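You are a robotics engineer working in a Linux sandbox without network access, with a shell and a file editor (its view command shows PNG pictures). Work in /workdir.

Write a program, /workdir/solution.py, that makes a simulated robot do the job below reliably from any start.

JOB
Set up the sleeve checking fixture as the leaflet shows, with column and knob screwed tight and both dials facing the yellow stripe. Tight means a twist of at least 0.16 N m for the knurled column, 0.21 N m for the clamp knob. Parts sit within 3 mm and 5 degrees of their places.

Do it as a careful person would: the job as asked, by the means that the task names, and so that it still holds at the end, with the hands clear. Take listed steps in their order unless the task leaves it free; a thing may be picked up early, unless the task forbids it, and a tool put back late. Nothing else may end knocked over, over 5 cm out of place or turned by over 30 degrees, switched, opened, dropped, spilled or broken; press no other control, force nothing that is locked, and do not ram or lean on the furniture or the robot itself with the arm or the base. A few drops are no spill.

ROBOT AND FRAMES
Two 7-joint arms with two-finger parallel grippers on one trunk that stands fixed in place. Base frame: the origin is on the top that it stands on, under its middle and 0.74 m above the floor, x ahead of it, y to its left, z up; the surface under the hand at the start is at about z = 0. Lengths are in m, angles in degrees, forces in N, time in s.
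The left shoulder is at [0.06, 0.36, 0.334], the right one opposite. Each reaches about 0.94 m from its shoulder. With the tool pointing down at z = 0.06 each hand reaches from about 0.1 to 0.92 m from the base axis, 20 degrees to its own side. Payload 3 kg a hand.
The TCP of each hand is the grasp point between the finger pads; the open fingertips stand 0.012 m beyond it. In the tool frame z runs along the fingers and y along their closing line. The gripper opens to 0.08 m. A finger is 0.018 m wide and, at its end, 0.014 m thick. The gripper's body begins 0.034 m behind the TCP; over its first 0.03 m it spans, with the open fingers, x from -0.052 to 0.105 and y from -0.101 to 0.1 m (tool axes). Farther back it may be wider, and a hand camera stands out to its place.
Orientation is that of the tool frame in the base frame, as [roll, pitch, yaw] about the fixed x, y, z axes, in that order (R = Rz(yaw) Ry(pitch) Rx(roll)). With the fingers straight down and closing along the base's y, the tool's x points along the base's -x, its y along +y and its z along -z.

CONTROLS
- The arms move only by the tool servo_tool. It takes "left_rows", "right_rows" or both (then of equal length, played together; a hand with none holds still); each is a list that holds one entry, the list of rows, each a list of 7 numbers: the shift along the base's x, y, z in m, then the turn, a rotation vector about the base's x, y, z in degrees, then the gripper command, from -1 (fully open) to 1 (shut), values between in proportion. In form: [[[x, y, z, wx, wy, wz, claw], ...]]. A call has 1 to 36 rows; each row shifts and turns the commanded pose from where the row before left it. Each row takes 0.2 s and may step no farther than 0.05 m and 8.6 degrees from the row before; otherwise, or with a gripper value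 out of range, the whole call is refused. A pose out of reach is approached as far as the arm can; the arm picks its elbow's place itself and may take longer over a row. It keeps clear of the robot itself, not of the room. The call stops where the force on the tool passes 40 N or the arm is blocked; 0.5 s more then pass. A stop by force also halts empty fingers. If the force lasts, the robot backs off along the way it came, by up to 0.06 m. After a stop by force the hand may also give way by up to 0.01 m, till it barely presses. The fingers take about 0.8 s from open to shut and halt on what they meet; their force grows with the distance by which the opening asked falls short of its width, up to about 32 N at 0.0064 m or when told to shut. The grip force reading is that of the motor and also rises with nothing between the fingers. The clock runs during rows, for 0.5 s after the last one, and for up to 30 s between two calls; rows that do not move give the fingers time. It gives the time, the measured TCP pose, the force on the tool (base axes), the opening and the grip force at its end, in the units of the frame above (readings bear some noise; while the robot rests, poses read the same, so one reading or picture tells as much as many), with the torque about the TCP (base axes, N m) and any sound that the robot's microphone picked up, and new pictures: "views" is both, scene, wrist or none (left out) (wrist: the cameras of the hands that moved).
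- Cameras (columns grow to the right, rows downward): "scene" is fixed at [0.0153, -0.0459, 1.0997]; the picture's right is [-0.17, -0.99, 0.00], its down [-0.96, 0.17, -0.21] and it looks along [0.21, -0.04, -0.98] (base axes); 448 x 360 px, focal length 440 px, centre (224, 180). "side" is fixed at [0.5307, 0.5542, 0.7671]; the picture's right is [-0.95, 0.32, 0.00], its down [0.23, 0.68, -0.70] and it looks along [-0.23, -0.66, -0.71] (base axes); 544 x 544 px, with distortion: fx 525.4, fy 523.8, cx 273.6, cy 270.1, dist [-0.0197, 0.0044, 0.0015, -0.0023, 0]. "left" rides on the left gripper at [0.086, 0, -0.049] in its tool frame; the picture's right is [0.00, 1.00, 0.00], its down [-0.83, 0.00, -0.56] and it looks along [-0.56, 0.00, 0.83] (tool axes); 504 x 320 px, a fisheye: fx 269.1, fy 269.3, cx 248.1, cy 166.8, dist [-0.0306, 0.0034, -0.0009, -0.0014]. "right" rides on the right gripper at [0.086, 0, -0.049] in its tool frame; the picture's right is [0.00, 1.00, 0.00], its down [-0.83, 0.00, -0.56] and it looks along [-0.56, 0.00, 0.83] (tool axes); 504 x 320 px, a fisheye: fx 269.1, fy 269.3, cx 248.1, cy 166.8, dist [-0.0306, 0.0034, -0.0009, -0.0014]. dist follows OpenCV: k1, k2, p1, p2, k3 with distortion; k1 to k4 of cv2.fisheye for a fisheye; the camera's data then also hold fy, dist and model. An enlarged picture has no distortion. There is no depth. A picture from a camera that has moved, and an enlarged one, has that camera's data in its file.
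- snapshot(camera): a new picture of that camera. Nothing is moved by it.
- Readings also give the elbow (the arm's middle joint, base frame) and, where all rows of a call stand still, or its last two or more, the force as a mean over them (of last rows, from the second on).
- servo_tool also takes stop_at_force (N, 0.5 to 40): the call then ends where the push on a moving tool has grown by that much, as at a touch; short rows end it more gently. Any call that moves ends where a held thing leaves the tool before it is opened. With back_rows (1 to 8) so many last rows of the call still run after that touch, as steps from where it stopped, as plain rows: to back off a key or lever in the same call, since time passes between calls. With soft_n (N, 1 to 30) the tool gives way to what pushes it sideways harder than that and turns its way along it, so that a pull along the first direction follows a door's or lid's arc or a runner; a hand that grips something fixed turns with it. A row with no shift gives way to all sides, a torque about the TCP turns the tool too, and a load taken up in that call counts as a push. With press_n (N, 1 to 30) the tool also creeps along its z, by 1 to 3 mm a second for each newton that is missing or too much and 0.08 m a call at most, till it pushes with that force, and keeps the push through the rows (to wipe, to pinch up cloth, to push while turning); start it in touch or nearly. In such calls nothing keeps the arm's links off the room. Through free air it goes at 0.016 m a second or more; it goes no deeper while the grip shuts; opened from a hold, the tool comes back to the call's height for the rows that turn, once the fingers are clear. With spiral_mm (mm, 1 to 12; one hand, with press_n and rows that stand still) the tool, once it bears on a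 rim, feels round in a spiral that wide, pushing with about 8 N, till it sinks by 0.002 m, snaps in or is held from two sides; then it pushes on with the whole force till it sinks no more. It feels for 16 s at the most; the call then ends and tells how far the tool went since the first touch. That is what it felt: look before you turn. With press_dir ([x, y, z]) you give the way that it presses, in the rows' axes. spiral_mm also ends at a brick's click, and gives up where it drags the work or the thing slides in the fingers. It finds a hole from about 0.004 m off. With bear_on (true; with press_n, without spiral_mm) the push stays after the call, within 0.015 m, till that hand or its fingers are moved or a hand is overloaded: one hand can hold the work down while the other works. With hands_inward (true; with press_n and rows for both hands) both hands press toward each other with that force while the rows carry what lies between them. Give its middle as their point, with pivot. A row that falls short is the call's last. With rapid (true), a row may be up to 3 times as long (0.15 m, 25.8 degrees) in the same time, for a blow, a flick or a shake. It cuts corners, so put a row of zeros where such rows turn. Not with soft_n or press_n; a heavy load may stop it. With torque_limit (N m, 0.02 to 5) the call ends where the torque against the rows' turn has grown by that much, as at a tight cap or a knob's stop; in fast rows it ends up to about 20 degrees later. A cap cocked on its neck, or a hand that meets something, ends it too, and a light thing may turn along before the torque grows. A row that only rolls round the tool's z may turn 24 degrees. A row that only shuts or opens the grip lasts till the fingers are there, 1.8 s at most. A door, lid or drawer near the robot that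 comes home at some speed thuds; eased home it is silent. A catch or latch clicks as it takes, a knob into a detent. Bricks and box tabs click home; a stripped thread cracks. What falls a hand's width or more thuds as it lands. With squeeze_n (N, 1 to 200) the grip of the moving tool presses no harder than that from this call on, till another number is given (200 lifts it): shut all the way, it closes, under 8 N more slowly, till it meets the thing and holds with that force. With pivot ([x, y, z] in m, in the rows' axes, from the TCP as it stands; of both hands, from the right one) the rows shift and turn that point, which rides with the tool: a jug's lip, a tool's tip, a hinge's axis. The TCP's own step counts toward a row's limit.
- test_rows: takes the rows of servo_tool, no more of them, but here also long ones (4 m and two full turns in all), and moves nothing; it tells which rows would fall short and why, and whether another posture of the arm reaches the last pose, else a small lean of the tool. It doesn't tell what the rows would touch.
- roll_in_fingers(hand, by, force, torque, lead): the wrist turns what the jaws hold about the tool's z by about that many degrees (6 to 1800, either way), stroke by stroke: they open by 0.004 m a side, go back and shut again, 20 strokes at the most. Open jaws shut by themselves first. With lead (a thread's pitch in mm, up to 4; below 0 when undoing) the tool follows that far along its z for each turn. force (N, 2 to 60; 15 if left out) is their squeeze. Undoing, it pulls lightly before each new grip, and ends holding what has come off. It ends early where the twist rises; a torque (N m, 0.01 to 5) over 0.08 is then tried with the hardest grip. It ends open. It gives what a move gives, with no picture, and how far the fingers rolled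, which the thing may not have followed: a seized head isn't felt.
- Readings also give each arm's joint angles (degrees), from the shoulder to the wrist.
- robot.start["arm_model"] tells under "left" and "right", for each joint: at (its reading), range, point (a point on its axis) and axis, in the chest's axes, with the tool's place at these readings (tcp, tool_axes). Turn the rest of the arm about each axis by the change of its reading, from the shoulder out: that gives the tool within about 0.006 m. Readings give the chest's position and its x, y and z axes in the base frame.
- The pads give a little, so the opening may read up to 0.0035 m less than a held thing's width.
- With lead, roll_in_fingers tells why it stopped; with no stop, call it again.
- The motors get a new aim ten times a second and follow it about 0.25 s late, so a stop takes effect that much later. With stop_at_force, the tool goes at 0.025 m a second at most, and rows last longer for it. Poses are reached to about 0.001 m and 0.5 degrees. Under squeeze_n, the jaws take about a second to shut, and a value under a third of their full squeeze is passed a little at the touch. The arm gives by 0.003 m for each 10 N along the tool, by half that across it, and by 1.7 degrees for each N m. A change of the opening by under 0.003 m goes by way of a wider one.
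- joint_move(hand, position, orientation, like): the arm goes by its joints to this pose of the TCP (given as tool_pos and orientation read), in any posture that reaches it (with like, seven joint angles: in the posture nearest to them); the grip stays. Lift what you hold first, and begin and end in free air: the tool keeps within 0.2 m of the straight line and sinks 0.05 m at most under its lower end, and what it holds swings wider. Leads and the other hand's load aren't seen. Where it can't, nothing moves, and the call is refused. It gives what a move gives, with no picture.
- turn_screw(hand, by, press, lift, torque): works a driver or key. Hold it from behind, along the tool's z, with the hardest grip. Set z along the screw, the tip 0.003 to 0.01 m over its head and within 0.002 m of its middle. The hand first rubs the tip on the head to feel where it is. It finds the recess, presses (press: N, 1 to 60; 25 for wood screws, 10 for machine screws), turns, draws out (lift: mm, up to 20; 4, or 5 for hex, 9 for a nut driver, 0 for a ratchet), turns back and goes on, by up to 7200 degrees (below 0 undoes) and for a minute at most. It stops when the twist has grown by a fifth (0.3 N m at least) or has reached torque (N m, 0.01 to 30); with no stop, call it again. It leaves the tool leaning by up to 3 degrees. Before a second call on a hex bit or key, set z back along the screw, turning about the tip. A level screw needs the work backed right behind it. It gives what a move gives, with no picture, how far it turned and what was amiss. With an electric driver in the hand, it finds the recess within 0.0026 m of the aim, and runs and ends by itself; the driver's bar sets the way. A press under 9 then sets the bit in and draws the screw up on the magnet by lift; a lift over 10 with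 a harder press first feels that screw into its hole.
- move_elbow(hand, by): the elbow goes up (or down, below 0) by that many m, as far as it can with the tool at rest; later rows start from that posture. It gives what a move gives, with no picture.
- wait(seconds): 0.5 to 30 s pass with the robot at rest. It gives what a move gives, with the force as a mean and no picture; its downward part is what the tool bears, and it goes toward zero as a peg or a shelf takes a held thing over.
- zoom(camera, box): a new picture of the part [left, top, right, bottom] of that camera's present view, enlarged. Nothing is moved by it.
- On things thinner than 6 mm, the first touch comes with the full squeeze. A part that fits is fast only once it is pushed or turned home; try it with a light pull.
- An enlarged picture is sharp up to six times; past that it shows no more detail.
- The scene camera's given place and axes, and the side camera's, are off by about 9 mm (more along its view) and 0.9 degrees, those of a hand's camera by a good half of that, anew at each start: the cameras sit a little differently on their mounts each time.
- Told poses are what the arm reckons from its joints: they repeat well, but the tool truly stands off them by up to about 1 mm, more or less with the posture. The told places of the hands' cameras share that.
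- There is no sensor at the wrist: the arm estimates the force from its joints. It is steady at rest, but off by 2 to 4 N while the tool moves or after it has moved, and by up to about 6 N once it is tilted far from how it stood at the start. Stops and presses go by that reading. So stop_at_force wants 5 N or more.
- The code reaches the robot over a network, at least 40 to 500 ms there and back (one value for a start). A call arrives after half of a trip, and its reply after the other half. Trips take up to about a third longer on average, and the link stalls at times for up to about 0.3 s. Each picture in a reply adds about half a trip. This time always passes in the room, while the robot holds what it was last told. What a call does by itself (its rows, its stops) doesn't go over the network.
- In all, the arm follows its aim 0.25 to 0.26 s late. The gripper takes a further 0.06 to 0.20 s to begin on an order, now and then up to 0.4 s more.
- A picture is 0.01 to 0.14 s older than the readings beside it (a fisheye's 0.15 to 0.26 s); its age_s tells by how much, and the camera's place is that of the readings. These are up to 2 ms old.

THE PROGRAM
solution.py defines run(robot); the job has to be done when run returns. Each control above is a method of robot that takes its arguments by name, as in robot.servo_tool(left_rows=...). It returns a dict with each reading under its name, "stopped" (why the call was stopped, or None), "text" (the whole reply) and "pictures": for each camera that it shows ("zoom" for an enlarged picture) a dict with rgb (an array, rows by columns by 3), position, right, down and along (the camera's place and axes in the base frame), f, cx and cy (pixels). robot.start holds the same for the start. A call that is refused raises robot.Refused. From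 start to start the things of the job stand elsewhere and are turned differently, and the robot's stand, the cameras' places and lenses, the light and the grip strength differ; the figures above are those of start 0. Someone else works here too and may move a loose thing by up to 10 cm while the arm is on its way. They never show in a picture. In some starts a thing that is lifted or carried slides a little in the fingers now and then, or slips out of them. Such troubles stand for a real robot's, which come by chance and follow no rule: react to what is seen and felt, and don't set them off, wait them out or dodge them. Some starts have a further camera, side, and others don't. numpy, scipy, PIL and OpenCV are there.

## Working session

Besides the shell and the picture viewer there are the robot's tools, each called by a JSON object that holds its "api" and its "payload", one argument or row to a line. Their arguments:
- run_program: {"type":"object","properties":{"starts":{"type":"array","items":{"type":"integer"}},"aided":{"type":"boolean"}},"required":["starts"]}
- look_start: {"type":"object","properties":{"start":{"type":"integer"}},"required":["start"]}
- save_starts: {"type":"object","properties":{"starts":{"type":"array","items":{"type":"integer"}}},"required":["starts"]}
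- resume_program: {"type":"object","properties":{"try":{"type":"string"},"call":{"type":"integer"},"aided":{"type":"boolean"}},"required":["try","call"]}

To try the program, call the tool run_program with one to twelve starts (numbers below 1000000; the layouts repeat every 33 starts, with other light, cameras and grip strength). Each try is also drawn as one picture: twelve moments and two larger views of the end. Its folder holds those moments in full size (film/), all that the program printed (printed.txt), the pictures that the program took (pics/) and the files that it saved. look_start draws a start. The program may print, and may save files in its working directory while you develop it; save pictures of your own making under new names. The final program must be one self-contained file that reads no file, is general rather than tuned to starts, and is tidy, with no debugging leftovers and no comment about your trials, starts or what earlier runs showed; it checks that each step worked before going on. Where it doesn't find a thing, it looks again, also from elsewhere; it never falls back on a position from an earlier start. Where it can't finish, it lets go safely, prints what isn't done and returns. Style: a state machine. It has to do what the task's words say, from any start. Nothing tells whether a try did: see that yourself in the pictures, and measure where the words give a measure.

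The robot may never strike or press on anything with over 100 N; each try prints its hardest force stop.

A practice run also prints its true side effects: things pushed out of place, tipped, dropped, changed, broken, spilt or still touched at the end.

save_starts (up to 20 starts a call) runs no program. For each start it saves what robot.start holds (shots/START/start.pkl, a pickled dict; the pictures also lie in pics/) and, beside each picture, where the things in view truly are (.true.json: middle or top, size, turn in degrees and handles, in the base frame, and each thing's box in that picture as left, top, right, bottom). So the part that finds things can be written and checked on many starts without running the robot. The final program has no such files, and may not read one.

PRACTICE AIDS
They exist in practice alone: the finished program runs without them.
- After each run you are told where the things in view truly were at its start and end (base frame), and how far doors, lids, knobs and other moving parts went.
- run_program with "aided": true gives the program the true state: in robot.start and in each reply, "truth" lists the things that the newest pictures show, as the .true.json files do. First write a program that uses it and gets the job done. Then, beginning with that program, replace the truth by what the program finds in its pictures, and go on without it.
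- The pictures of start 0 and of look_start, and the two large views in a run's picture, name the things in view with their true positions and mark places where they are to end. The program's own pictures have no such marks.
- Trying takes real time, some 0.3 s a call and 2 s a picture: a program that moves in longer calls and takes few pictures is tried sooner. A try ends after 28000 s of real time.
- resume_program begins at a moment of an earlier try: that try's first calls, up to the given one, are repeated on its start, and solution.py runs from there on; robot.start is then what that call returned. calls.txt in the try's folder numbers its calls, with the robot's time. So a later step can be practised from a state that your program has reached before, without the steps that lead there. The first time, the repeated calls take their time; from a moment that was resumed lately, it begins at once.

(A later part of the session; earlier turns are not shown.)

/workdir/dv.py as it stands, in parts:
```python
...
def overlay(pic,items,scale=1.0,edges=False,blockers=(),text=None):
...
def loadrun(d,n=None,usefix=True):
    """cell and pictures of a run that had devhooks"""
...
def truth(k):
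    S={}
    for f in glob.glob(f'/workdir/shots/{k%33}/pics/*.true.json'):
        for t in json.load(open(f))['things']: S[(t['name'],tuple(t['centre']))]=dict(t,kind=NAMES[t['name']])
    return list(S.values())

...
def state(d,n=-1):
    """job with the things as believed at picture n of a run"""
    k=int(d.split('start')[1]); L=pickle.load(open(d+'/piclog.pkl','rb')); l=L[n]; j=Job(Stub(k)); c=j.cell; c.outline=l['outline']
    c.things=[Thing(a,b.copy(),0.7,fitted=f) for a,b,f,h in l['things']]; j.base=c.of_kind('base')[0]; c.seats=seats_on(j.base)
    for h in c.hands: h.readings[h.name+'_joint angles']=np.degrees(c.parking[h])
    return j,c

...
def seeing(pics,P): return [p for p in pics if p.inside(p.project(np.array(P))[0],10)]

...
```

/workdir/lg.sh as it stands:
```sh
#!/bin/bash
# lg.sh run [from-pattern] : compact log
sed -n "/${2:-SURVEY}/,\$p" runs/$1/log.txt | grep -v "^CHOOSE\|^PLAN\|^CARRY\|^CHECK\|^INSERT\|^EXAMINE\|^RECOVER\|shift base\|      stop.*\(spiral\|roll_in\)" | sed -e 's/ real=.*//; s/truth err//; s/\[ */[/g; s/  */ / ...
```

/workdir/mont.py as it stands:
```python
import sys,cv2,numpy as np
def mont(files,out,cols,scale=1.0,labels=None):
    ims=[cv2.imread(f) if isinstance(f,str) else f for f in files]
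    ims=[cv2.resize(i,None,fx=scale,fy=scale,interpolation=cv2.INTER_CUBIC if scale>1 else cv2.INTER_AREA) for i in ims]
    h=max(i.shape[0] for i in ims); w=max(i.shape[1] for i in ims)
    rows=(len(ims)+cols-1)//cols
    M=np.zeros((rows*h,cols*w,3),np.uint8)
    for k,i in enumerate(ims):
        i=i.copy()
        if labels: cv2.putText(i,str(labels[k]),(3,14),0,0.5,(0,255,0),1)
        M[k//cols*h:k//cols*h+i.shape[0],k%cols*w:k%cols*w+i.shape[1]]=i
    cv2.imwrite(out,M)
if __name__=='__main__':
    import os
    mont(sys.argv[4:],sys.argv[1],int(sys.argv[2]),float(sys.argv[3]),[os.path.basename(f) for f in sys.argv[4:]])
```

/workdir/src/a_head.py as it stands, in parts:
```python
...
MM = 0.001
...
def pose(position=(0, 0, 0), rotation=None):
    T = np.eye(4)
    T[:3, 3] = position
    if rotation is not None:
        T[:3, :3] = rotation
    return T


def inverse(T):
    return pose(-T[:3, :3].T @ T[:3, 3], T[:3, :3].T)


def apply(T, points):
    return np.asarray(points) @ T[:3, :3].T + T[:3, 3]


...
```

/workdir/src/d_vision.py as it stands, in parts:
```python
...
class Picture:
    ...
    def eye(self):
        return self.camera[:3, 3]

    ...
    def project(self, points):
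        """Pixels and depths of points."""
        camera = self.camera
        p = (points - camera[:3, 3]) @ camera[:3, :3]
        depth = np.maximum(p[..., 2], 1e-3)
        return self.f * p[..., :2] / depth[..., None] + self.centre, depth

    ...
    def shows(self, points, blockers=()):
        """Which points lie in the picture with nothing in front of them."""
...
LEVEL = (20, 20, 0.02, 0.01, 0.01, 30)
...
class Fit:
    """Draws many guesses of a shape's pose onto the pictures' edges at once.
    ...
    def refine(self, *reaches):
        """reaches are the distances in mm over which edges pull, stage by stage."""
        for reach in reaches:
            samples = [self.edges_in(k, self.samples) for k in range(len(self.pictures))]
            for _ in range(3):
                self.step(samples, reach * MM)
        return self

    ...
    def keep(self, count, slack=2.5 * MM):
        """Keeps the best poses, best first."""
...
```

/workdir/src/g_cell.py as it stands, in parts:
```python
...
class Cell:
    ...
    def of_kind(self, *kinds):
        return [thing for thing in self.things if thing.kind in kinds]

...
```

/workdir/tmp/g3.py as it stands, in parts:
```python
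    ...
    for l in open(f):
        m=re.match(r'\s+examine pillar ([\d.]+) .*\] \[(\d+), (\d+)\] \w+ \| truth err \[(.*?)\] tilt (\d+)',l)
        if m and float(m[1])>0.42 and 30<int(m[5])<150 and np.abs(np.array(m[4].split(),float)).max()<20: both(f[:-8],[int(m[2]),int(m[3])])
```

```bash
cd /workdir && export PYTHONPATH=.:$PYTHONPATH OMP_NUM_THREADS=1 OPENBLAS_NUM_THREADS=1; sed -n 59,75p src/bb_parts.py; cat dv.py | head -80; grep -n "def on_table" -A8 src/g_cell.py; grep -n "def shows" -A10 src/d_vision.py
```

```text
def leaflet_shape():
    """A sheet that leans away from the robot, with its grid of panels."""
    sheet = Shape(5).outline(rectangle((0, 297), (-210, 210), 0)).outline(rectangle((7.5, 269), (-200, 200), 0))
    for x in (95, 183):
        sheet.line((x, -200, 0), (x, 200, 0))
    for y in LEAFLET_PANEL * np.array([-1.5, -0.5, 0.5, 1.5]):
        sheet.line((95, y, 0), (269, y, 0))
    shape = Shape()
    for edges in sheet.edge_list:
        shape.add_edges(LEAFLET_SLOPE, edges[:, :3] / MM, edges[:, 3:6], Z, Z, 1.0)
    shape.solids = [box((0, 302), (-214, 214), (-150, 3)).moved(LEAFLET_SLOPE), box((-97, 97), (-210, 210), (0, 4))]
    return shape.done()


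def bridge_shape():
    shape = Shape().block((-14, 14), (-92, 92), (0, 12), "blue", crease=0.3)
    for y, radius in ((76, 5.5), (BUSH_SPACING, 7.1)):
# offline helpers
import glob,json,os,sys,pickle,time
exec(''.join(open(f).read() for f in sorted(glob.glob('/workdir/src/*.py'))))
from mont import mont
log=print
def TRUTH(t): return ''
def CLOCK(j): return ''
def loadpic(f,cal=None,blockers=()):
    c=json.load(open(f[:-3]+'json')); c['rgb']=cv2.imread(f)[...,::-1].copy()
    if cal is None: cal=Calibration()
    if isinstance(cal,np.ndarray): cal=Calibration(cal)
    return Picture(c,cal,blockers)
def overlay(pic,items,scale=1.0,edges=False,blockers=(),text=None):
    im=cv2.resize(pic.rgb[...,::-1].copy(),None,fx=scale,fy=scale,interpolation=cv2.INTER_CUBIC)
    if edges:
        for u,cl in zip(pic.edges,pic.claimed[1:]):
            x,y=np.rint((u+0.5)*scale-0.5).astype(int)
            if 0<=x<im.shape[1] and 0<=y<im.shape[0]: im[y,x]=(0,0,255) if cl else (255,255,0)
    for shape,T in items:
        f=Fit(shape,[T],[pic],blockers); p,d,w=f.edges_in(0,5000); W,away,_,_=f.match(0,p,d); u=pic.project(W)[0][0]
        for ui,wi,ri in zip(u,w[0],away[0]):
            x,y=np.rint((ui+0.5)*scale-0.5).astype(int)
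            if wi>0: cv2.rectangle(im,(x,y),(x+(scale>1.4),y+(scale>1.4)),(0,255,0) if ri<0.3*MM+f.pixel_size(0)[0,0] else (255,0,255),-1)
    if text: cv2.putText(im,text,(3,32),0,0.5,(0,255,255),1)
    return im
PAL=np.array([(60,110,160),(200,200,200),(40,40,40),(0,220,220),(0,120,255),(0,0,200),(255,60,0),(0,200,0),(255,0,255)],np.uint8)
class Stub:
    def __init__(s,k): s.start=pickle.load(open(f'/workdir/shots/{k%33}/start.pkl','rb'))
def loadrun(d,n=None,usefix=True):
    """cell and pictures of a run that had devhooks"""
    k=int(d.split('start')[1]); c=Cell(Stub(k)); L=pickle.load(open(d+'/piclog.pkl','rb')); fs=sorted(glob.glob(d+'/pics/*zoom.png'),key=lambda f:int(os.path.basename(f).split('_')[0])); pics=[]
    H={h.name:h for h in c.hands}
    for i,(f,l) in enumerate(zip(fs,L)):
        if usefix: H[l['hand']].calibration.mount_fix=l['fix']; H[l['hand']].calibration.offset=l.get('offset',np.zeros(3))
        if n is not None and (i>=n if isinstance(n,int) else i not in n): continue
        c.hands[0].readings.update(l['readings']); p=loadpic(f,H[l['hand']].calibration,[s for h in c.hands for s in h.solids()]); p.hand=l['hand']; p.n=i; p.target=l['target']; p.tool=H[l['hand']].tool; pics.append(p)
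    for h in c.hands:
        own=[loadpic0(f) for f,l in zip(fs[:21],L) if l['hand']==h.name]
        if own: h.calibration.learn_wood(own)
    return c,pics
class loadpic0:
    def __init__(s,f): s.rgb=cv2.imread(f)[...,::-1]
NAMES={'rest button':'button','centring spigot':'spigot','guide pillar':'pillar','master sleeve':'sleeve','gauge bridge':'bridge','thick washer':'washer','stem bush':'bush','dial gauge':'dial','knurled column':'column','clamp knob':'knob','fixture leaflet':'leaflet','gauge parts board':'parts board','pin block':'pin block'}
def truth(k):
    S={}
    for f in glob.glob(f'/workdir/shots/{k%33}/pics/*.true.json'):
        for t in json.load(open(f))['things']: S[(t['name'],tuple(t['centre']))]=dict(t,kind=NAMES[t['name']])
    return list(S.values())

def tilt(t): return angle(t.pose[:3,2],Z)
def report(c,k):
    tr=truth(k); bad=0
    for t in tr:
        if t['kind'] not in COUNTS: continue
        m=[(distance(x.middle,t['centre']),x) for x in c.of_kind(t['kind'])]
        d,x=min(m,key=lambda v:v[0]) if m else (9,None)
        if d>0.004 or abs(tilt(x)-t['tilt'])>6 and abs(180-tilt(x)-t['tilt'])>6 or (tilt(x)>150 and t['kind'] not in('bridge','washer')): print('   ',t['kind'],t['centre'],t['tilt'],'MISSING' if d>0.03 else f'err {((x.middle-t["centre"])*1e3).round(1)} tilt {tilt(x):.0f}')
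    for x in c.things:
        if x.kind in COUNTS and not any(t['kind']==x.kind and distance(x.middle,t['centre'])<0.03 for t in tr): print('    FALSE',x.kind,x.middle.round(3),round(x.score,2))

def state(d,n=-1):
    """job with the things as believed at picture n of a run"""
    k=int(d.split('start')[1]); L=pickle.load(open(d+'/piclog.pkl','rb')); l=L[n]; j=Job(Stub(k)); c=j.cell; c.outline=l['outline']
    c.things=[Thing(a,b.copy(),0.7,fitted=f) for a,b,f,h in l['things']]; j.base=c.of_kind('base')[0]; c.seats=seats_on(j.base)
    for h in c.hands: h.readings[h.name+'_joint angles']=np.degrees(c.parking[h])
    return j,c

def show(d,ns,kind,T,out='/workdir/tmp/o.png',scale=1.0,refine=True,cols=True):
    c,pics=loadrun(d,ns); j,cc=state(d,ns[0]); bl=[s for t in cc.things if distance(t.middle,apply(T,SHAPES[kind].middle))>0.012 for s in t.solids()]
    for p in pics: cc.explain(p)
    f=Fit(SHAPES[kind],shaken(T,SHAPES[kind]),pics,bl,samples=300)
    if refine: f.refine(2,1,.5)
    f.keep(1); print(kind,'edge',f.edge_scores(),'colour',f.colour_scores().round(2),f.middles(f.poses)[0].round(4),'tilt',round(angle(f.poses[0][:3,2],Z)))
    ims=[overlay(p,[(SHAPES[kind],f.as_seen(k)[0])],scale,edges=not cols,blockers=bl) for k,p in enumerate(pics)]
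    rows=[np.hstack(ims)]+([np.hstack([cv2.resize(PAL[p.colours],None,fx=scale,fy=scale,interpolation=0) for p in pics])] if cols else [])
    cv2.imwrite(out,np.vstack(rows)); return f,pics

def surveyed(d):
    k=int(d.split('start')[1]); things,outline=pickle.load(open(d+'/things.pkl','rb')); j=Job(Stub(k)); c=j.cell; c.outline=outline
    c.things=[Thing(a,b,0.7) for a,b in things]; j.base=c.of_kind('base')[0]; c.seats=seats_on(j.base)
117:    def on_table(self, point, margin=5 * MM):
118-        return cv2.pointPolygonTest(self.outline, (float(point[0]), float(point[1])), True) > margin
119-
120-    def solids(self, but=()):
121-        """The things on the table and the robot's fixed parts."""
122-        held = [hand.held for hand in self.hands]
123-        return self.fixed + [solid for thing in self.things if thing not in but and thing not in held
124-                             for solid in thing.solids()]
125-
93:    def shows(self, points, blockers=()):
94-        """Which points lie in the picture with nothing in front of them."""
95-        shown = self.inside(self.project(points)[0])
96-        if shown.any():
97-            near = points[shown]
98-            centre = near.mean(axis=0)
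99-            radius = np.linalg.norm(near - centre, axis=1).max()
100-            hidden = np.zeros(len(near), bool)
101-            for solid in in_the_way([*self.blockers, *blockers], centre, radius, self.eye):
102-                hidden |= solid.conceals(near, self.eye)
103-            shown[shown] = ~hidden
```

```bash
cd /workdir && ./lg.sh 052_start333 "DROP pillar" 200 | head -60
```

```text
 DROP pillar [0.34 0.096 0.177]
 exc left servo_tool the pillar slipped out of the fingers
 !! CARRY the pillar slipped out of the fingers
FIND_FALLEN pillar t=1006
 candidate pillar 0.36 [0.484 0.131 0.013] | [4.3 -7.2 3.3] tilt 90 yaw 36.0
 examine pillar 0.72 [0.484 0.131 0.013] -> [0.4802 0.1387 0.01 ] tilt 90 [103, 104] [103, 104] False | [0.2 0.7 -0. ] tilt 90 yaw 36.0
 examine pillar 0.72 [0.48 0.139 0.01 ] -> [0.4801 0.1385 0.0098] tilt 90 [105, 106] [105, 106] False | [0.1 0.5 -0.2] tilt 90 yaw 36.0
TAKE pillar t=1032
 plan right tilt 0.0 cost 0.1 open 8.1 to_seat False pad [7.9 -42. 13.8] leave [0.5395 -0.318 0.0291]
 shift pillar [-0.2 0.2 0.5] 0.71 107
 closed 0.0 [-1.2 1.2 9. ]
 missed [-2.8 1.3 -5.7]
 examine pillar 0.72 [0.48 0.139 0.01 ] -> [0.505 0.1254 0.0098] tilt 90 [108, 109] [108, 109] True | [0. 0.4 -0.2] tilt 90 yaw 42.0
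SEARCH pillar t=1097
 candidate pillar 0.35 [0.332 0.202 0.064] | [-172.7 76.6 53.7] tilt 90 yaw 42.0
 examine pillar 0.39 [0.332 0.202 0.064] -> [0.3523 0.262 0.0971] tilt 5 [115, 116, 117, 118] [115, 117] False | [-152.7 137. 87.1] tilt 90 yaw 42.0
 candidate pillar 0.3 [0.486 0.131 0.03 ] | [-18.6 6.5 20.2] tilt 90 yaw 42.0
 examine pillar 0.56 [0.486 0.131 0.03 ] -> [0.5086 0.1248 0.0043] tilt 93 [122, 123] [122, 123] True | [3.6 -0.2 -5.7] tilt 90 yaw 42.0
 candidate pillar 0.65 [0.35 0.236 0.06 ] | [-155.4 111.1 50.4] tilt 90 yaw 42.0
 examine pillar 0.37 [0.35 0.236 0.06 ] -> [0.3516 0.2262 0.0629] tilt 30 [126, 127, 128, 129] [126, 128] True | [-153.4 101.2 52.9] tilt 90 yaw 42.0
 candidate pillar 0.32 [0.241 -0.051 0.011] | [-263.6 -175.6 1.3] tilt 90 yaw 42.0
 examine pillar 0.14 [0.241 -0.051 0.011] -> [0.2453 -0.0494 0.004 ] tilt 100 [132, 133] [132, 133] False | [-259.7 -174.4 -6. ] tilt 90 yaw 42.0
 candidate pillar 0.3 [0.173 0.252 0.038] | [-332.3 126.7 28.5] tilt 90 yaw 42.0
 examine pillar 0.19 [0.173 0.252 0.038] -> [0.1903 0.2395 0.0396] tilt 157 [137, 138] [137, 138] False | [-314.7 114.5 29.6] tilt 90 yaw 42.0
 candidate pillar 0.32 [0.253 -0.213 0.002] | [-252.1 -338.5 -8.4] tilt 90 yaw 42.0
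 examine pillar 0.2 [0.253 -0.213 0.002] -> [0.2736 -0.2089 0.0147] tilt 102 [140, 141] [140, 141] False | [-231.4 -333.9 4.7] tilt 90 yaw 42.0
 candidate pillar 0.32 [0.244 -0.173 0.024] | [-260.6 -298.4 13.9] tilt 90 yaw 42.0
 examine pillar 0.2 [0.244 -0.173 0.024] -> [0.2471 -0.1727 0.0193] tilt 125 [142, 143] [142, 143] False | [-257.9 -297.7 9.3] tilt 90 yaw 42.0
 candidate pillar 0.32 [0.245 -0.053 0.015] | [-259.5 -177.5 4.6] tilt 90 yaw 42.0
 examine pillar 0.3 [0.245 -0.053 0.015] -> [0.2598 -0.0519 0.001 ] tilt 83 [144, 145, 146, 147] [145, 146] False | [-245.2 -176.9 -9. ] tilt 90 yaw 42.0
 candidate pillar 0.3 [0.23 -0.238 0.014] | [-275.4 -363.5 4.4] tilt 90 yaw 42.0
 examine pillar 0.13 [0.23 -0.238 0.014] -> [0.2266 -0.2158 0.029 ] tilt 68 [148, 149] [148, 149] True | [-278.4 -340.8 19. ] tilt 90 yaw 42.0
 candidate pillar 0.33 [0.463 0.532 0.06 ] | [-42.2 406.9 49.7] tilt 90 yaw 42.0
 examine pillar 0.14 [0.463 0.532 0.06 ] -> [0.421 0.5146 0.0606] tilt 154 [152, 153] [152, 153] False | [-84. 389.6 50.6] tilt 90 yaw 42.0
 candidate pillar 0.35 [0.055 -0.032 0.042] | [-449.5 -157.2 32.1] tilt 90 yaw 42.0
 examine pillar 0.38 [0.055 -0.032 0.042] -> [0.0624 -0.0762 0.0293] tilt 151 [155, 156, 157, 158] [155, 156] True | [-442.6 -201.2 19.3] tilt 90 yaw 42.0
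 candidate pillar 0.32 [0.057 -0.054 0.041] | [-448.3 -179.4 31. ] tilt 90 yaw 42.0
 examine pillar 0.42 [0.057 -0.054 0.041] -> [0.0634 -0.067 0.0313] tilt 148 [159, 160, 161, 162] [159, 162] False | [-441.6 -192. 21.3] tilt 90 yaw 42.0
 candidate pillar 0.45 [0.458 -0.239 0.052] | [-46.9 -364.2 41.5] tilt 90 yaw 42.0
 examine pillar 0.04 [0.458 -0.239 0.052] -> [0.4487 -0.232 0.0516] tilt 12 [166, 167] [166, 167] False | [-56.3 -357. 41.6] tilt 90 yaw 42.0
 candidate pillar 0.44 [0.458 -0.241 0.052] | [-46.9 -365.8 41.6] tilt 90 yaw 42.0
 candidate pillar 0.42 [0.458 -0.199 0.051] | [-47.2 -323.9 41. ] tilt 90 yaw 42.0
 examine pillar 0.04 [0.458 -0.199 0.051] -> [0.4535 -0.2051 0.0606] tilt 17 [168, 169] [168, 169] False | [-51.5 -330.1 50.6] tilt 90 yaw 42.0
 candidate pillar 0.42 [0.458 -0.202 0.052] | [-47.2 -326.8 41.7] tilt 90 yaw 42.0
 candidate pillar 0.39 [0.46 -0.241 0.048] | [-45. -366.2 37.8] tilt 90 yaw 42.0
 candidate pillar 0.37 [0.458 -0.233 0.047] | [-46.9 -358.1 37. ] tilt 90 yaw 42.0
 candidate pillar 0.32 [0.458 -0.224 0.047] | [-46.9 -349.3 37.3] tilt 90 yaw 42.0
 candidate pillar 0.42 [0.166 0.227 0.035] | [-338.7 101.7 24.5] tilt 90 yaw 42.0
 examine pillar 0.16 [0.166 0.227 0.035] -> [0.168 0.2292 0.0276] tilt 167 [171, 172] [171, 172] False | [-337. 104.2 17.6] tilt 90 yaw 42.0
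 candidate pillar 0.34 [0.065 0.264 0.048] | [-439.6 138.9 38.1] tilt 90 yaw 42.0
 examine pillar 0.32 [0.065 0.264 0.048] -> [0.0657 0.2658 0.0484] tilt 24 [173, 174, 175, 176] [173, 176] False | [-439.3 140.8 38.4] tilt 90 yaw 42.0
 candidate pillar 0.67 [0.059 -0.088 0.042] | [-446.2 -212.9 32.4] tilt 90 yaw 42.0
 examine pillar 0.39 [0.059 -0.088 0.042] -> [0.0623 -0.0794 0.0293] tilt 147 [178, 179, 180, 181] [178, 179] True | [-442.7 -204.4 19.3] tilt 90 yaw 42.0
 candidate pillar 0.44 [0.054 0.058 0.037] | [-451.4 -66.6 26.7] tilt 90 yaw 42.0
 examine pillar 0.03 [0.054 0.058 0.037] -> [0.0312 0.0541 0.0332] tilt 154 [182, 183] [182, 183] False | [-473.8 -70.9 23.2] tilt 90 yaw 42.0
 candidate pillar 0.42 [-0.052 -0.182 0.049] | [-556.8 -307.4 39. ] tilt 90 yaw 42.0
 examine pillar 0.09 [-0.052 -0.182 0.049] -> [-0.0513 -0.1805 0.0429] tilt 152 [184, 185] [184, 185] False | [-556.3 -305.5 32.9] tilt 90 yaw 42.0
 candidate pillar 0.34 [0.062 -0.1 0.052] | [-442.6 -225.1 42.1] tilt 90 yaw 42.0
 candidate pillar 0.44 [0.227 -0.244 0.034] | [-278.3 -368.6 23.7] tilt 90 yaw 42.0
 examine pillar 0.14 [0.227 -0.244 0.034] -> [0.268 -0.257 0.0277] tilt 84 [187, 188] [187, 188] False | [-237. -382. 17.7] tilt 90 yaw 42.0
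```

```bash
cd /workdir && export PYTHONPATH=.:$PYTHONPATH OMP_NUM_THREADS=1 OPENBLAS_NUM_THREADS=1; grep -n "LEAFLET_SLOPE =" src/*.py; sed -n 80,140p dv.py; cat > tmp/g6.py <<'E'
from dv import *
ims=[]
for d,ns,P in (('runs/052_start389',list(range(186,215)),np.array([0.489,-0.062,0.016])),('runs/052_start333',[108,109,122,123],np.array([0.505,0.125,0.01]))):
    c,pics=loadrun(d,ns); j,cc=state(d,ns[0]); lf=cc.of_kind('leaflet')[0]
    print(lf.pose.round(3), apply(inverse(lf.pose),P).round(3))
    for p in seeing(pics,P)[:4]:
        u=p.project(P)[0]; im=overlay(p,[(lf.shape,lf.pose)])
        x,y=np.rint(u).astype(int); im=cv2.copyMakeBorder(im,100,100,100,100,cv2.BORDER_CONSTANT)
        ims.append(cv2.resize(im[y:y+200,x:x+200],(400,400),interpolation=cv2.INTER_CUBIC)); print(p.n,p.eye.round(2))
while len(ims)%4: ims.append(ims[0]*0)
cv2.imwrite('tmp/o.png',np.vstack([np.hstack(ims[i:i+4]) for i in range(0,len(ims),4)]))
E
python tmp/g6.py
```

```text
src/bb_parts.py:16:LEAFLET_SLOPE = pose((-96 * MM, 0, 3 * MM), turn(Y, -60))
    c.things=[Thing(a,b,0.7) for a,b in things]; j.base=c.of_kind('base')[0]; c.seats=seats_on(j.base)
    for h in c.hands: h.readings[h.name+'_joint angles']=np.degrees(c.parking[h])
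    return j,c

def calibrated(d,ns):
    """pictures with the final calibration, and the surveyed cell"""
    cc,pics=loadrun(d,ns); L=pickle.load(open(d+'/piclog.pkl','rb'))
    for h in cc.hands:
        l=[l for l in L if l['hand']==h.name][-1]; h.calibration.mount_fix=l['fix']; h.calibration.offset=l['offset']
    j,c=surveyed(d)
    for p in pics: c.explain(p)
    return c,pics
def crop(p,P,r,size=250,items=(),edges=False,colours=False,blockers=()):
    im=cv2.resize(PAL[p.colours],None,fx=2,fy=2,interpolation=0) if colours else overlay(p,items,2.0,edges=edges,blockers=blockers)
    u=p.project(np.array(P))[0]*2; s=p.f*2/distance(p.eye,P)*r; h=size/2
    im=cv2.warpAffine(im,np.array([[h/s,0,h-u[0]*h/s],[0,h/s,h-u[1]*h/s]]),(size,size),flags=cv2.INTER_CUBIC); cv2.putText(im,str(p.n),(3,15),0,0.5,(0,255,255),1); return im
def grid(ims,n,out='/workdir/tmp/o.png'):
    ims=ims+[ims[0]*0]*(-len(ims)%n); cv2.imwrite(out,np.vstack([np.hstack(ims[i:i+n]) for i in range(0,len(ims),n)]))
def seeing(pics,P): return [p for p in pics if p.inside(p.project(np.array(P))[0],10)]

def topview(c,P,r=0.16,size=330,extra=(),text=''):
    t=np.linspace(r,-r,size); G=np.stack(np.meshgrid(P[0]+t,P[1]+t,indexing='ij'),-1); im=np.zeros((size,size,3),np.uint8)+np.uint8([60,110,160]); H=np.zeros((size,size))
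    def px(W): return np.column_stack([(r-(W[:,1]-P[1]))/(2*r)*size,(r-(W[:,0]-P[0]))/(2*r)*size]).astype(np.int32)
    items=[(s,(200,200,200)) for s in c.fixed[1:]]+[(s,{'base':(60,60,60),'leaflet':(200,230,230),'pin block':(170,170,170),'parts board':(150,150,150)}.get(x.kind,(0,160,0) if x.fitted else (0,220,255))) for x in c.things for s in x.solids()]
    for s,col in sorted(items,key=lambda v:v[0].skin(1)[:,2].max()):
        W=s.skin(max(s.half.max()/6,0.003)); W=W[W[:,2]>-0.002]
        if len(W)>2: h=cv2.convexHull(px(W)); cv2.fillPoly(im,[h],col); cv2.polylines(im,[h],True,(0,0,0))
    for s in extra: cv2.polylines(im,[cv2.convexHull(px(s.skin(0.01)))],True,(255,0,255))
    cv2.circle(im,(size//2,size//2),3,(0,0,255),-1); cv2.putText(im,text,(3,15),0,0.5,(255,0,0),2); return im
def built(j,c,upto):
    """fills the seats before the first one of this kind with the nearest parts"""
    for s in c.seats:
        if s.kind==upto: break
        m=[t for t in c.loose_parts() if t.kind==s.kind]
        t=m[0] if m else Thing(s.kind,s.pose)
        if not m: c.things.append(t)
        t.pose=s.pose; t.fitted=True; s.filled_by=t
def why(c,t):
    src=taking_site(c,t); room=[f for f in GRIPS[t.kind] if src.has_room(f).any()]
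    reach=[(f,h) for f in room for h in c.hands if np.isfinite(src.reach(h,f,c.obstacles(h,but=[t]))).any()]
    ok=sorted({(round(f[0].width*1e3),f[0].tilt,h.name[0]) for f,h in reach if any(np.isfinite(src.best_way(g,src.reach(h,f,None))[0]) for g in f)})
    return f"room {sorted({(round(f[0].width*1e3),f[0].tilt) for f in room})} reach {len(reach)} ok {ok}"
[[ 1.     0.003  0.     0.563]
 [-0.003  1.    -0.    -0.13 ]
 [-0.     0.     1.     0.   ]
 [ 0.     0.     0.     1.   ]] [-0.074  0.067  0.016]
186 [0.43 0.04 0.37]
188 [0.31 0.17 0.37]
193 [0.41 0.01 0.33]
[[ 0.999  0.041  0.     0.607]
 [-0.041  0.999  0.     0.193]
 [-0.    -0.     1.     0.   ]
 [ 0.     0.     0.     1.   ]] [-0.099 -0.073  0.01 ]
108 [0.33 0.14 0.24]
109 [ 0.48 -0.01  0.24]
122 [0.34 0.13 0.26]
123 [ 0.49 -0.02  0.26]
```

View /workdir/tmp/o.png

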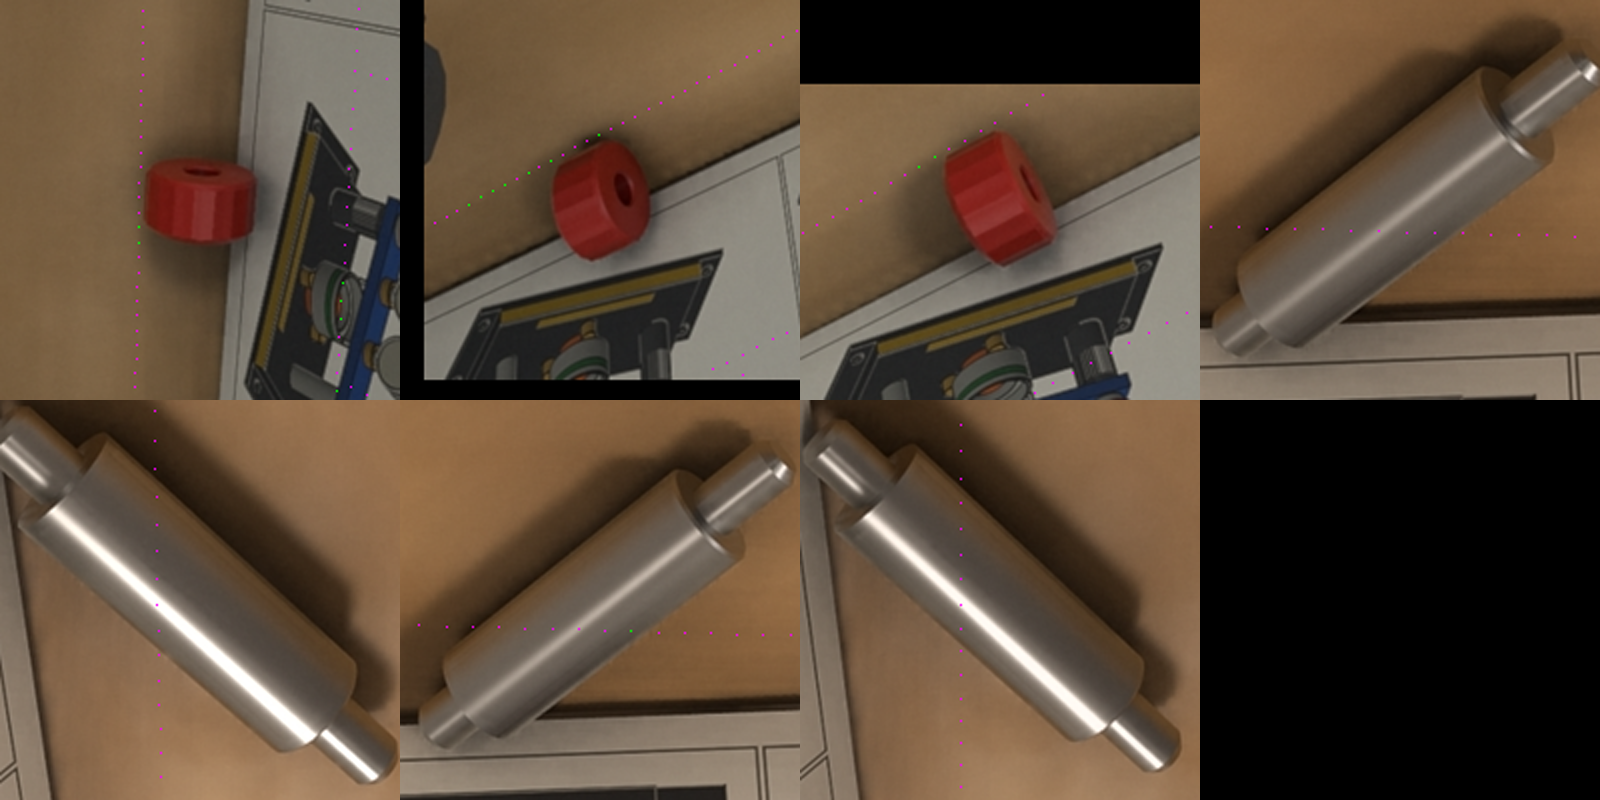

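```bash
cd /workdir && export PYTHONPATH=.:$PYTHONPATH OMP_NUM_THREADS=1 OPENBLAS_NUM_THREADS=1; python - <<'E'
from dv import *
import re
for k in (389,333,357):
    print(k,[(t['centre'],t.get('turn'),t.get('size')) for t in truth(k) if t['kind']=='leaflet'])
E
grep -i -h "leaflet" runs/052_start389/{printed,calls,trace}.txt runs/052_start333/{printed,trace}.txt | cut -c1-220 | head -20; grep -n "def find_large" -A45 src/h_find.py; grep -n "def explain" -A18 src/g_cell.py
```

```text
389 [([0.564, -0.13, 0.133], None, [0.42, 0.193, 0.265])]
333 [([0.607, 0.193, 0.133], None, [0.42, 0.193, 0.265])]
357 [([0.594, 0.029, 0.133], None, [0.42, 0.193, 0.265])]
57:def find_large(kind, pictures, cell, slack=2.5 * MM):
58-    """The base, a board or the leaflet, or None."""
59-    shape = SHAPES[kind]
60-    cover = cover_map(pictures)
61-    cover[clearance([solid for thing in cell.things for solid in thing.solids()],
62-                    MAP_POINTS[..., None, :] * [1, 1, 0.3]) < 8 * MM] = -1
63-    guesses = footprint_guesses(kind, cover)
64-    fit = Fit(shape, guesses, showing(pictures, shape, guesses, 0.25), cell.solids(), LEVEL, samples=150)
65-    fit.refine(12, 6, 3).keep(4, slack)
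66-    if kind == "leaflet":
67-        guesses = [T @ pose(panels * LEAFLET_PANEL * MM * Y) for T in fit.poses[:2] for panels in range(-2, 3)]
68-        fit = Fit(shape, guesses, showing(pictures, shape, guesses, 0.1), cell.solids(), LEVEL, samples=150).refine(6)
69-    fit.refine(3, 1.5, 0.7).keep(1, slack)
70-    return Thing(kind, fit.poses[0], 1.0) if fit.score[0] > FAINT_FIT else None
71-
72-
73-BASE_MARKS = MM * np.array([(x, y, BASE_TOP) for x in (-45, 0, 35) for y in (-70, 0, 70)])
74-
75-
76-def sighting_of_base(picture, guess, reach):
77-    """How well a picture shows the base within this reach of a guess, and the pixels of its marks if so."""
78-    ticks = (np.arange(-most, most + 1, step) for most, step in zip(reach, (6, 6, 8)))
79-    guesses = [guess @ pose(MM * np.array(offset)) for offset in itertools.product(*ticks)]
80-    fit = Fit(SHAPES["base"], guesses, [picture], spread=(20, 20, 10, 0.7, 0.7, 2), samples=100)
81-    fit.refine(4, 2).keep(10)
82-    fit.samples = 600
83-    fit.refine(2, 1, 0.4).keep(1)
84-    return fit.score[0], picture.project(apply(fit.as_seen(0)[0], BASE_MARKS))[0]
85-
86-
87-def adjust(calibrations, groups, sightings, base):
88-    """Finds how the cameras sit and where the base stands, so that the sightings agree; returns their misfits."""
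89-    start = base.pose.copy()
90-    own_end = 3 + 9 * len(calibrations)
91-    likely = np.r_[np.full(3, 0.1), np.tile(np.repeat([0.008, 0.012, 0.0005], 3), len(calibrations)),
92-                   np.tile(np.repeat([0.0005, 0.0015], 3), len(groups))]
93-    misses = {}
94-
95-    def misfits(values):
96-        base.pose = start @ nudge(np.r_[values[:2], 0, 0, 0, values[2]])
97-        for calibration, own in zip(calibrations, values[3:own_end].reshape(-1, 9)):
98-            calibration.mount_fix, calibration.offset = nudge(own[:6]), own[6:]
99-        for group, error in zip(groups, values[own_end:].reshape(-1, 6)):
100-            for picture in filter(sightings.__contains__, group):
101-                found, depth = picture.project(apply(base.pose @ nudge(error), BASE_MARKS))
102-                misses[picture] = ((found - sightings[picture]) * depth[:, None] / picture.f).ravel()
163:    def explain(self, picture, base_too=False):
164-        for board in self.of_kind("pin block", "parts board"):
165-            picture.claim(board.shape, board.pose)
166-        for base in self.of_kind("base") if base_too else ():
167-            picture.claim(BASE_LINES, base.pose)
168-
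169-    def viewpoints(self, hand, target, span, elevations, apart_from, subject):
170-        """Postures from which this hand sees the target, each with its cost."""
171-        choices = list(itertools.product(range(0, 360, 30), elevations))
172-        tools = np.array([hand.viewing_pose(target, span, yaw, elevation) for yaw, elevation in choices])
173-        eyes = (tools @ hand.mount)[:, :3, 3]
174-        costs = np.array([2.5 * elevations.index(elevation) for _, elevation in choices])
175-        costs += 40 * np.maximum(0, 0.08 - tools[:, 0, 3])
176-        for picture in apart_from:
177-            costs += [0.3 * max(0.0, 40 - angle(eye - target, picture.eye - target)) for eye in eyes]
178-        obstacles = self.obstacles(hand, but=[subject])
179-        spots = target + 0.012 * np.array([X, Y, -X, -Y]) + 0.004 * Z
180-        for solid in obstacles:
181-            costs += 3 * (solid.hides(spots, eyes[:, None]) & (solid.gap(spots) > 0)).sum(axis=1)
```

```bash
cd /workdir && export PYTHONPATH=.:$PYTHONPATH OMP_NUM_THREADS=1 OPENBLAS_NUM_THREADS=1; cat > tmp/g7.py <<'E'
from dv import *
for d in sys.argv[1:]:
    L=pickle.load(open(d+'/piclog.pkl','rb'))
    ns=list(range(60,min(len(L),200)))
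    c,pics=loadrun(d,ns); j,cc=state(d,ns[10]); lf=cc.of_kind('leaflet')[0]
    out=[]
    for p in pics:
        e=apply(lf.pose,np.array([[-0.096,y,0.003] for y in np.linspace(-0.2,0.2,21)]))
        if p.shows(e).sum()>=4:
            g=[lf.pose@pose(x*MM*X) for x in range(-10,50,4)]
            f=Fit(lf.shape,g,[p],[],LEVEL,samples=300).refine(3,1.5).keep(1)
            out.append((p.n,round((inverse(lf.pose)@f.poses[0])[0,3]*1e3),round(f.score[0],2)))
    print(d,out)
E
python tmp/g7.py runs/052_start389 runs/052_start333; ls runs/052_start389/film; python -c "
import cv2,glob,numpy as np
fs=sorted(glob.glob('/workdir/runs/052_start389/film/*.png'))
ims=[cv2.imread(f) for f in fs]; print(ims[0].shape)
ims=[cv2.resize(i[20:160,100:330],None,fx=1.7,fy=1.7,interpolation=cv2.INTER_CUBIC) for i in ims]
cv2.imwrite('/workdir/tmp/o.png',np.vstack([np.hstack(ims[i:i+4]) for i in (0,4,8)]))"
```

```text
runs/052_start389 [(66, 4, np.float64(0.19)), (111, -9, np.float64(0.12)), (112, -6, np.float64(0.23)), (113, -7, np.float64(0.28)), (115, -4, np.float64(0.14)), (140, 2, np.float64(0.46)), (142, 7, np.float64(0.36)), (143, 5, np.float64(0.4)), (144, 5, np.float64(0.39)), (145, 6, np.float64(0.36)), (150, 6, np.float64(0.41)), (151, 6, np.float64(0.42)), (152, 6, np.float64(0.44)), (153, 6, np.float64(0.39)), (154, 5, np.float64(0.28)), (155, 5, np.float64(0.41)), (156, 6, np.float64(0.36)), (157, 2, np.float64(0.27)), (158, 6, np.float64(0.41)), (159, 5, np.float64(0.27)), (161, 41, np.float64(0.32)), (167, 17, np.float64(0.17)), (168, 15, np.float64(0.13)), (169, 8, np.float64(0.0)), (180, 29, np.float64(0.29)), (184, 28, np.float64(0.11)), (186, 36, np.float64(0.21)), (188, 41, np.float64(0.28)), (191, 32, np.float64(0.37)), (193, 33, np.float64(0.42)), (197, 35, np.float64(0.48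))]
runs/052_start333 [(90, -3, np.float64(0.25)), (91, 0, np.float64(0.3)), (92, 1, np.float64(0.2)), (95, 5, np.float64(0.27)), (96, 4, np.float64(0.26)), (98, 1, np.float64(0.19)), (102, -1, np.float64(0.14)), (103, 2, np.float64(0.24)), (104, 0, np.float64(0.29)), (105, -6, np.float64(0.25)), (106, 1, np.float64(0.23)), (107, 5, np.float64(0.27)), (108, 24, np.float64(0.09)), (109, 26, np.float64(0.09)), (110, 26, np.float64(0.22)), (111, 18, np.float64(0.19)), (112, 18, np.float64(0.22)), (113, 14, np.float64(0.23)), (114, 15, np.float64(0.11)), (118, 2, np.float64(0.06)), (119, 15, np.float64(0.23)), (120, 25, np.float64(0.35)), (121, 22, np.float64(0.22)), (122, 29, np.float64(0.06)), (123, 26, np.float64(0.1)), (124, 25, np.float64(0.29)), (125, 14, np.float64(0.22)), (127, 9, np.float64(0.08)), (130, 17, np.float64(0.24)), (131, -6, np.float64(0.05)), (199, 32, np.float64(0.21))]
00_0s.png
01_48s.png
02_96s.png
03_224s.png
04_351s.png
05_533s.png
06_732s.png
07_974s.png
08_1201s.png
09_1640s.png
10_2015s.png
11_2382s.png
(400, 640, 3)
```

```bash
cd /workdir && grep -n "" runs/052_start389/log.txt | sed -n '/\[136, 137\]\|\[137, 138\]\|\[138, 139\]\|\[139, 140\]/,/DROP knob/p' | sed -e 's/ real=.*//; s/truth err//; s/\[ */[/g; s/  */ /g' | cut -c1-210 | head -110
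```

```text
233: examine bridge 0.83 [0.521 0.261 0.005] -> [0.5203 0.2612 0.0056] tilt 1 [137, 138] [137, 138] False | [-0.7 0.2 -0.4] tilt 0 yaw -45.0
234:PLAN bridge t=1214
235:TAKE bridge t=1214
236: plan left tilt 0 cost 1.6 open 8.0 to_seat True pad [0. 0. 14.] leave [0.2893 -0.1299 0.094 ]
237: shift bridge [-0.3 -0.9 0.1] 0.83 139
238: closed 27.5 [-1.3 -1. 3.7]
239: hold bridge [-1. -0.1 -0.6] [-0. -0.4 0. ] 0.79 140 27.5 tilt 0.1 | [0.2 -0.6 0.1] tilt 0 yaw -45.0
240:CARRY bridge t=1240
241: DROP bridge [0.296 -0.123 0.153]
242: exc left servo_tool the bridge slipped out of the fingers
243: !! CARRY the bridge slipped out of the fingers
244:RECOVER bridge t=1248
245:FIND_FALLEN bridge t=1249
246: candidate bridge 0.69 [0.451 -0.17 0.005] | [0.4 -0.1 -0.9] tilt 0 yaw -85.0
247: examine bridge 0.81 [0.451 -0.17 0.005] -> [0.4511 -0.1702 0.0057] tilt 0 [142, 143] [142, 143] False | [0.1 -0.2 -0.3] tilt 0 yaw -85.0
248:CHOOSE bridge t=1263
249:EXAMINE bridge t=1263
250: examine bridge 0.79 [0.451 -0.17 0.006] -> [0.451 -0.1702 0.0057] tilt 0 [144, 145] [144, 145] False | [-0. -0.2 -0.3] tilt 0 yaw -85.0
251:PLAN bridge t=1271
252:EXAMINE washer t=1271
253: examine washer 0.73 [0.406 -0.178 0.004] -> [0.4054 -0.1787 0.0042] tilt 0 [146, 147] [146, 147] False | [-0.6 0.3 0.2] tilt 0 yaw -21.0
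254:PLAN washer t=1282
255:TAKE washer t=1282
256: plan right tilt 0 cost 2.4 open 8.0 to_seat False pad [0. 0. 13.5] leave [0.54 -0.48 0.0135]
257: shift washer [0.5 0.1 0.4] 0.76 148
258: closed 25.0 [0.6 -1.5 1.2]
259:CARRY washer t=1305
260: hold washer [-1.2 -0.1 0.2] [-0. -0.2 0. ] 0.66 149 25.0 tilt 0.3 | [-0.6 1.1 0.2] tilt 0 yaw 83.0
261:SET_DOWN washer t=1313
262:CHOOSE washer t=1326
263:EXAMINE bridge t=1326
264: examine bridge 0.88 [0.451 -0.17 0.006] -> [0.4513 -0.1696 0.0059] tilt 0 [150, 151] [150, 151] False | [0.3 0.4 -0.1] tilt 0 yaw -85.0
265:PLAN bridge t=1338
266: !! PLAN there is no way to grip the bridge
267:RECOVER bridge t=1338
268:CHOOSE bridge t=1344
269:EXAMINE bridge t=1344
270: examine bridge 0.88 [0.451 -0.17 0.006] -> [0.4514 -0.1696 0.0058] tilt 0 [152, 153] [152, 153] False | [0.4 0.4 -0.2] tilt 0 yaw -85.0
271:PLAN bridge t=1351
272:DRAG bridge t=1351
273: drag left tilt 28 -2.8 [0.4536 -0.1691 0.0268] [-0.04 0. 0. ]
274: pressed [-0. -0.9 0.7] [1.4, -0.9, 2.6]
275: dragged [-39.6 0.1 0.5] [3.7, -0.3, 4.2]
276:EXAMINE bridge t=1382
277: examine bridge 0.86 [0.419 -0.17 0.006] -> [0.4268 -0.1713 0.0052] tilt 0 [154, 155] [154, 155] False | [-0.2 -0.3 -0.8] tilt 0 yaw -85.0
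278:PLAN bridge t=1391
279: !! PLAN there is no way to grip the bridge
280:RECOVER bridge t=1391
281:CHOOSE bridge t=1398
282:EXAMINE bridge t=1398
283: examine bridge 0.87 [0.427 -0.171 0.006] -> [0.4267 -0.1713 0.0053] tilt 0 [156, 157] [156, 157] False | [-0.3 -0.3 -0.7] tilt 0 yaw -85.0
284:PLAN bridge t=1405
285:TAKE bridge t=1405
286: plan right tilt 0.0 cost 5.5 open 5.8 to_seat False pad [92.1 -0. 6.2] leave [0.4567 0.2167 0.0221]
287: shift bridge [0.2 0.2 -0. ] 0.72 158
288: closed 27.5 [0.3 -1.1 1. ]
289: hold bridge [-19.5 0.4 72.3] [0.1 -50.1 0.4] 0.59 159 27.2 tilt 53.2 | [-0.1 0.5 -0.1] tilt 53 yaw -86.0
290:CARRY bridge t=1434
291: hold bridge [-44.1 0.6 26.7] [-0.3 -32.7 0.4] 0.62 160 27.2 tilt 32.7 | [-0.5 0.1 -1. ] tilt 33 yaw -1.0
292: !! CARRY the bridge has shifted too far in the fingers
293:RECOVER bridge t=1439
294: hold bridge [0. 0. -0.] [0. -0. -0.] 0.83 161 27.2 tilt 32.8 | [-0.6 -0.3 -0.9] tilt 33 yaw -1.0
295:CARRY bridge t=1443
296: hold bridge [-2.4 0.4 0.9] [-0.3 -1.5 0.2] 0.83 162 27.2 tilt 19.1 | [-0.1 0.7 -1.3] tilt 19 yaw 14.0
297:SET_DOWN bridge t=1448
298:CHOOSE bridge t=1460
299:EXAMINE bridge t=1460
300: examine bridge 0.84 [0.52 0.28 0.032] -> [0.5148 0.2787 0.0061] tilt 4 [163, 164] [163, 164] False | [-0.2 0.7 0.1] tilt 0 yaw 15.0
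301:PLAN bridge t=1471
302:TAKE bridge t=1471
303: plan left tilt 0 cost 1.6 open 8.0 to_seat True pad [0. 0. 14.] leave [0.2893 -0.1299 0.094 ]
304: shift bridge [0.2 -1.1 -0.2] 0.82 165
305: closed 27.5 [-0.5 -0.5 0.2]
306: hold bridge [0.1 -0.2 0.2] [-0.1 -0.1 -0. ] 0.76 166 27.5 tilt 0.1 | [0.2 -0.2 -0.2] tilt 0 yaw 15.0
307:CARRY bridge t=1499
308: hold bridge [0.1 -0.1 -0. ] [-0. 0. 0.] 0.76 167 27.5 tilt 0.1 | [-0.2 -0. 0. ] tilt 0 yaw 90.0
309:INSERT bridge t=1506
310: hold bridge [-0. 0.1 0.1] [-0. -0. 0.] 0.73 168 27.5 tilt 0.1 | [-0.7 0.1 -0. ] tilt 0 yaw 90.0
311: shift column [0. 0. 0.] 0.0 168
312: down -0.2 drop 0.0 [0.2 -0. ] [-1.6 -0.3 4. ]
313: beside 0.2 0.1
314:CHECK bridge t=1518
315: shift base [0.1 -0.2 -0.2] 0.73 169
316: seated bridge [0. -0.1 -0.4] 0.1 0.76 [0.96] [169] | [-0.5 0.1 -0.2] tilt 0 yaw 90.0
317:CHOOSE bridge t=1522
318:EXAMINE washer t=1522
319: examine washer 0.73 [0.54 -0.481 0.004] -> [0.5407 -0.4806 0.0044] tilt 0 [170, 171] [170, 171] False | [-0.3 0.4 0.4] tilt 0 yaw 84.0
320:PLAN washer t=1535
321:TAKE washer t=1535
322: plan right tilt 0 cost 2.4 open 8.0 to_seat True pad [0. 0. 13.5] leave [0.2893 -0.0539 0.1055]
323: shift washer [0. -0.2 0.1] 0.73 172
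324: closed 25.0 [0.2 0.3 2.4]
325:CARRY washer t=1554
326: hold washer [-0.7 -0.1 -0.4] [-0. -0.2 -0. ] 0.56 173 25.0 tilt 0.2 | [-0.3 0.2 -0.3] tilt 0 yaw 39.0
327:INSERT washer t=1561
328: hold washer [0.4 -0. -0. ] [-0.1 -0.4 -0. ] 0.59 174 25.0 tilt 0.4 | [-0.3 0.2 0.7] tilt 0 yaw 39.0
329: shift column [0.5 -0. -0. ] 0.33 174
330: down 0.5 drop 0.0 [-0. 0.5] [-0.6 -0.9 1.6]
331: beside 0.7 0.1
332:CHECK washer t=1572
333: shift base [-0. 0. 0.] 0.08 175
334: seated washer [-0.1 -0.1 0.4] 0.1 0.67 [0.91] [175] | [-0.3 0.5 0.5] tilt 0 yaw 39.0
335:CHOOSE washer t=1578
336:EXAMINE knob t=1578
337: examine knob 0.79 [0.344 -0.311 0.015] -> [0.3441 -0.311 0.0143] tilt 22 [176, 177] [176, 177] False | [-0.9 0. -0.7] tilt 22 yaw 112.0
338:PLAN knob t=1593
339:TAKE knob t=1593
340: plan left tilt 0 cost 1.2 open 8.0 to_seat True pad [0. 0. 16.] leave [0.2893 -0.0539 0.116 ]
341: shift knob [0.2 -0.4 0.5] 0.66 178
342: closed 32.0 [3. -1.3 1.6]
```

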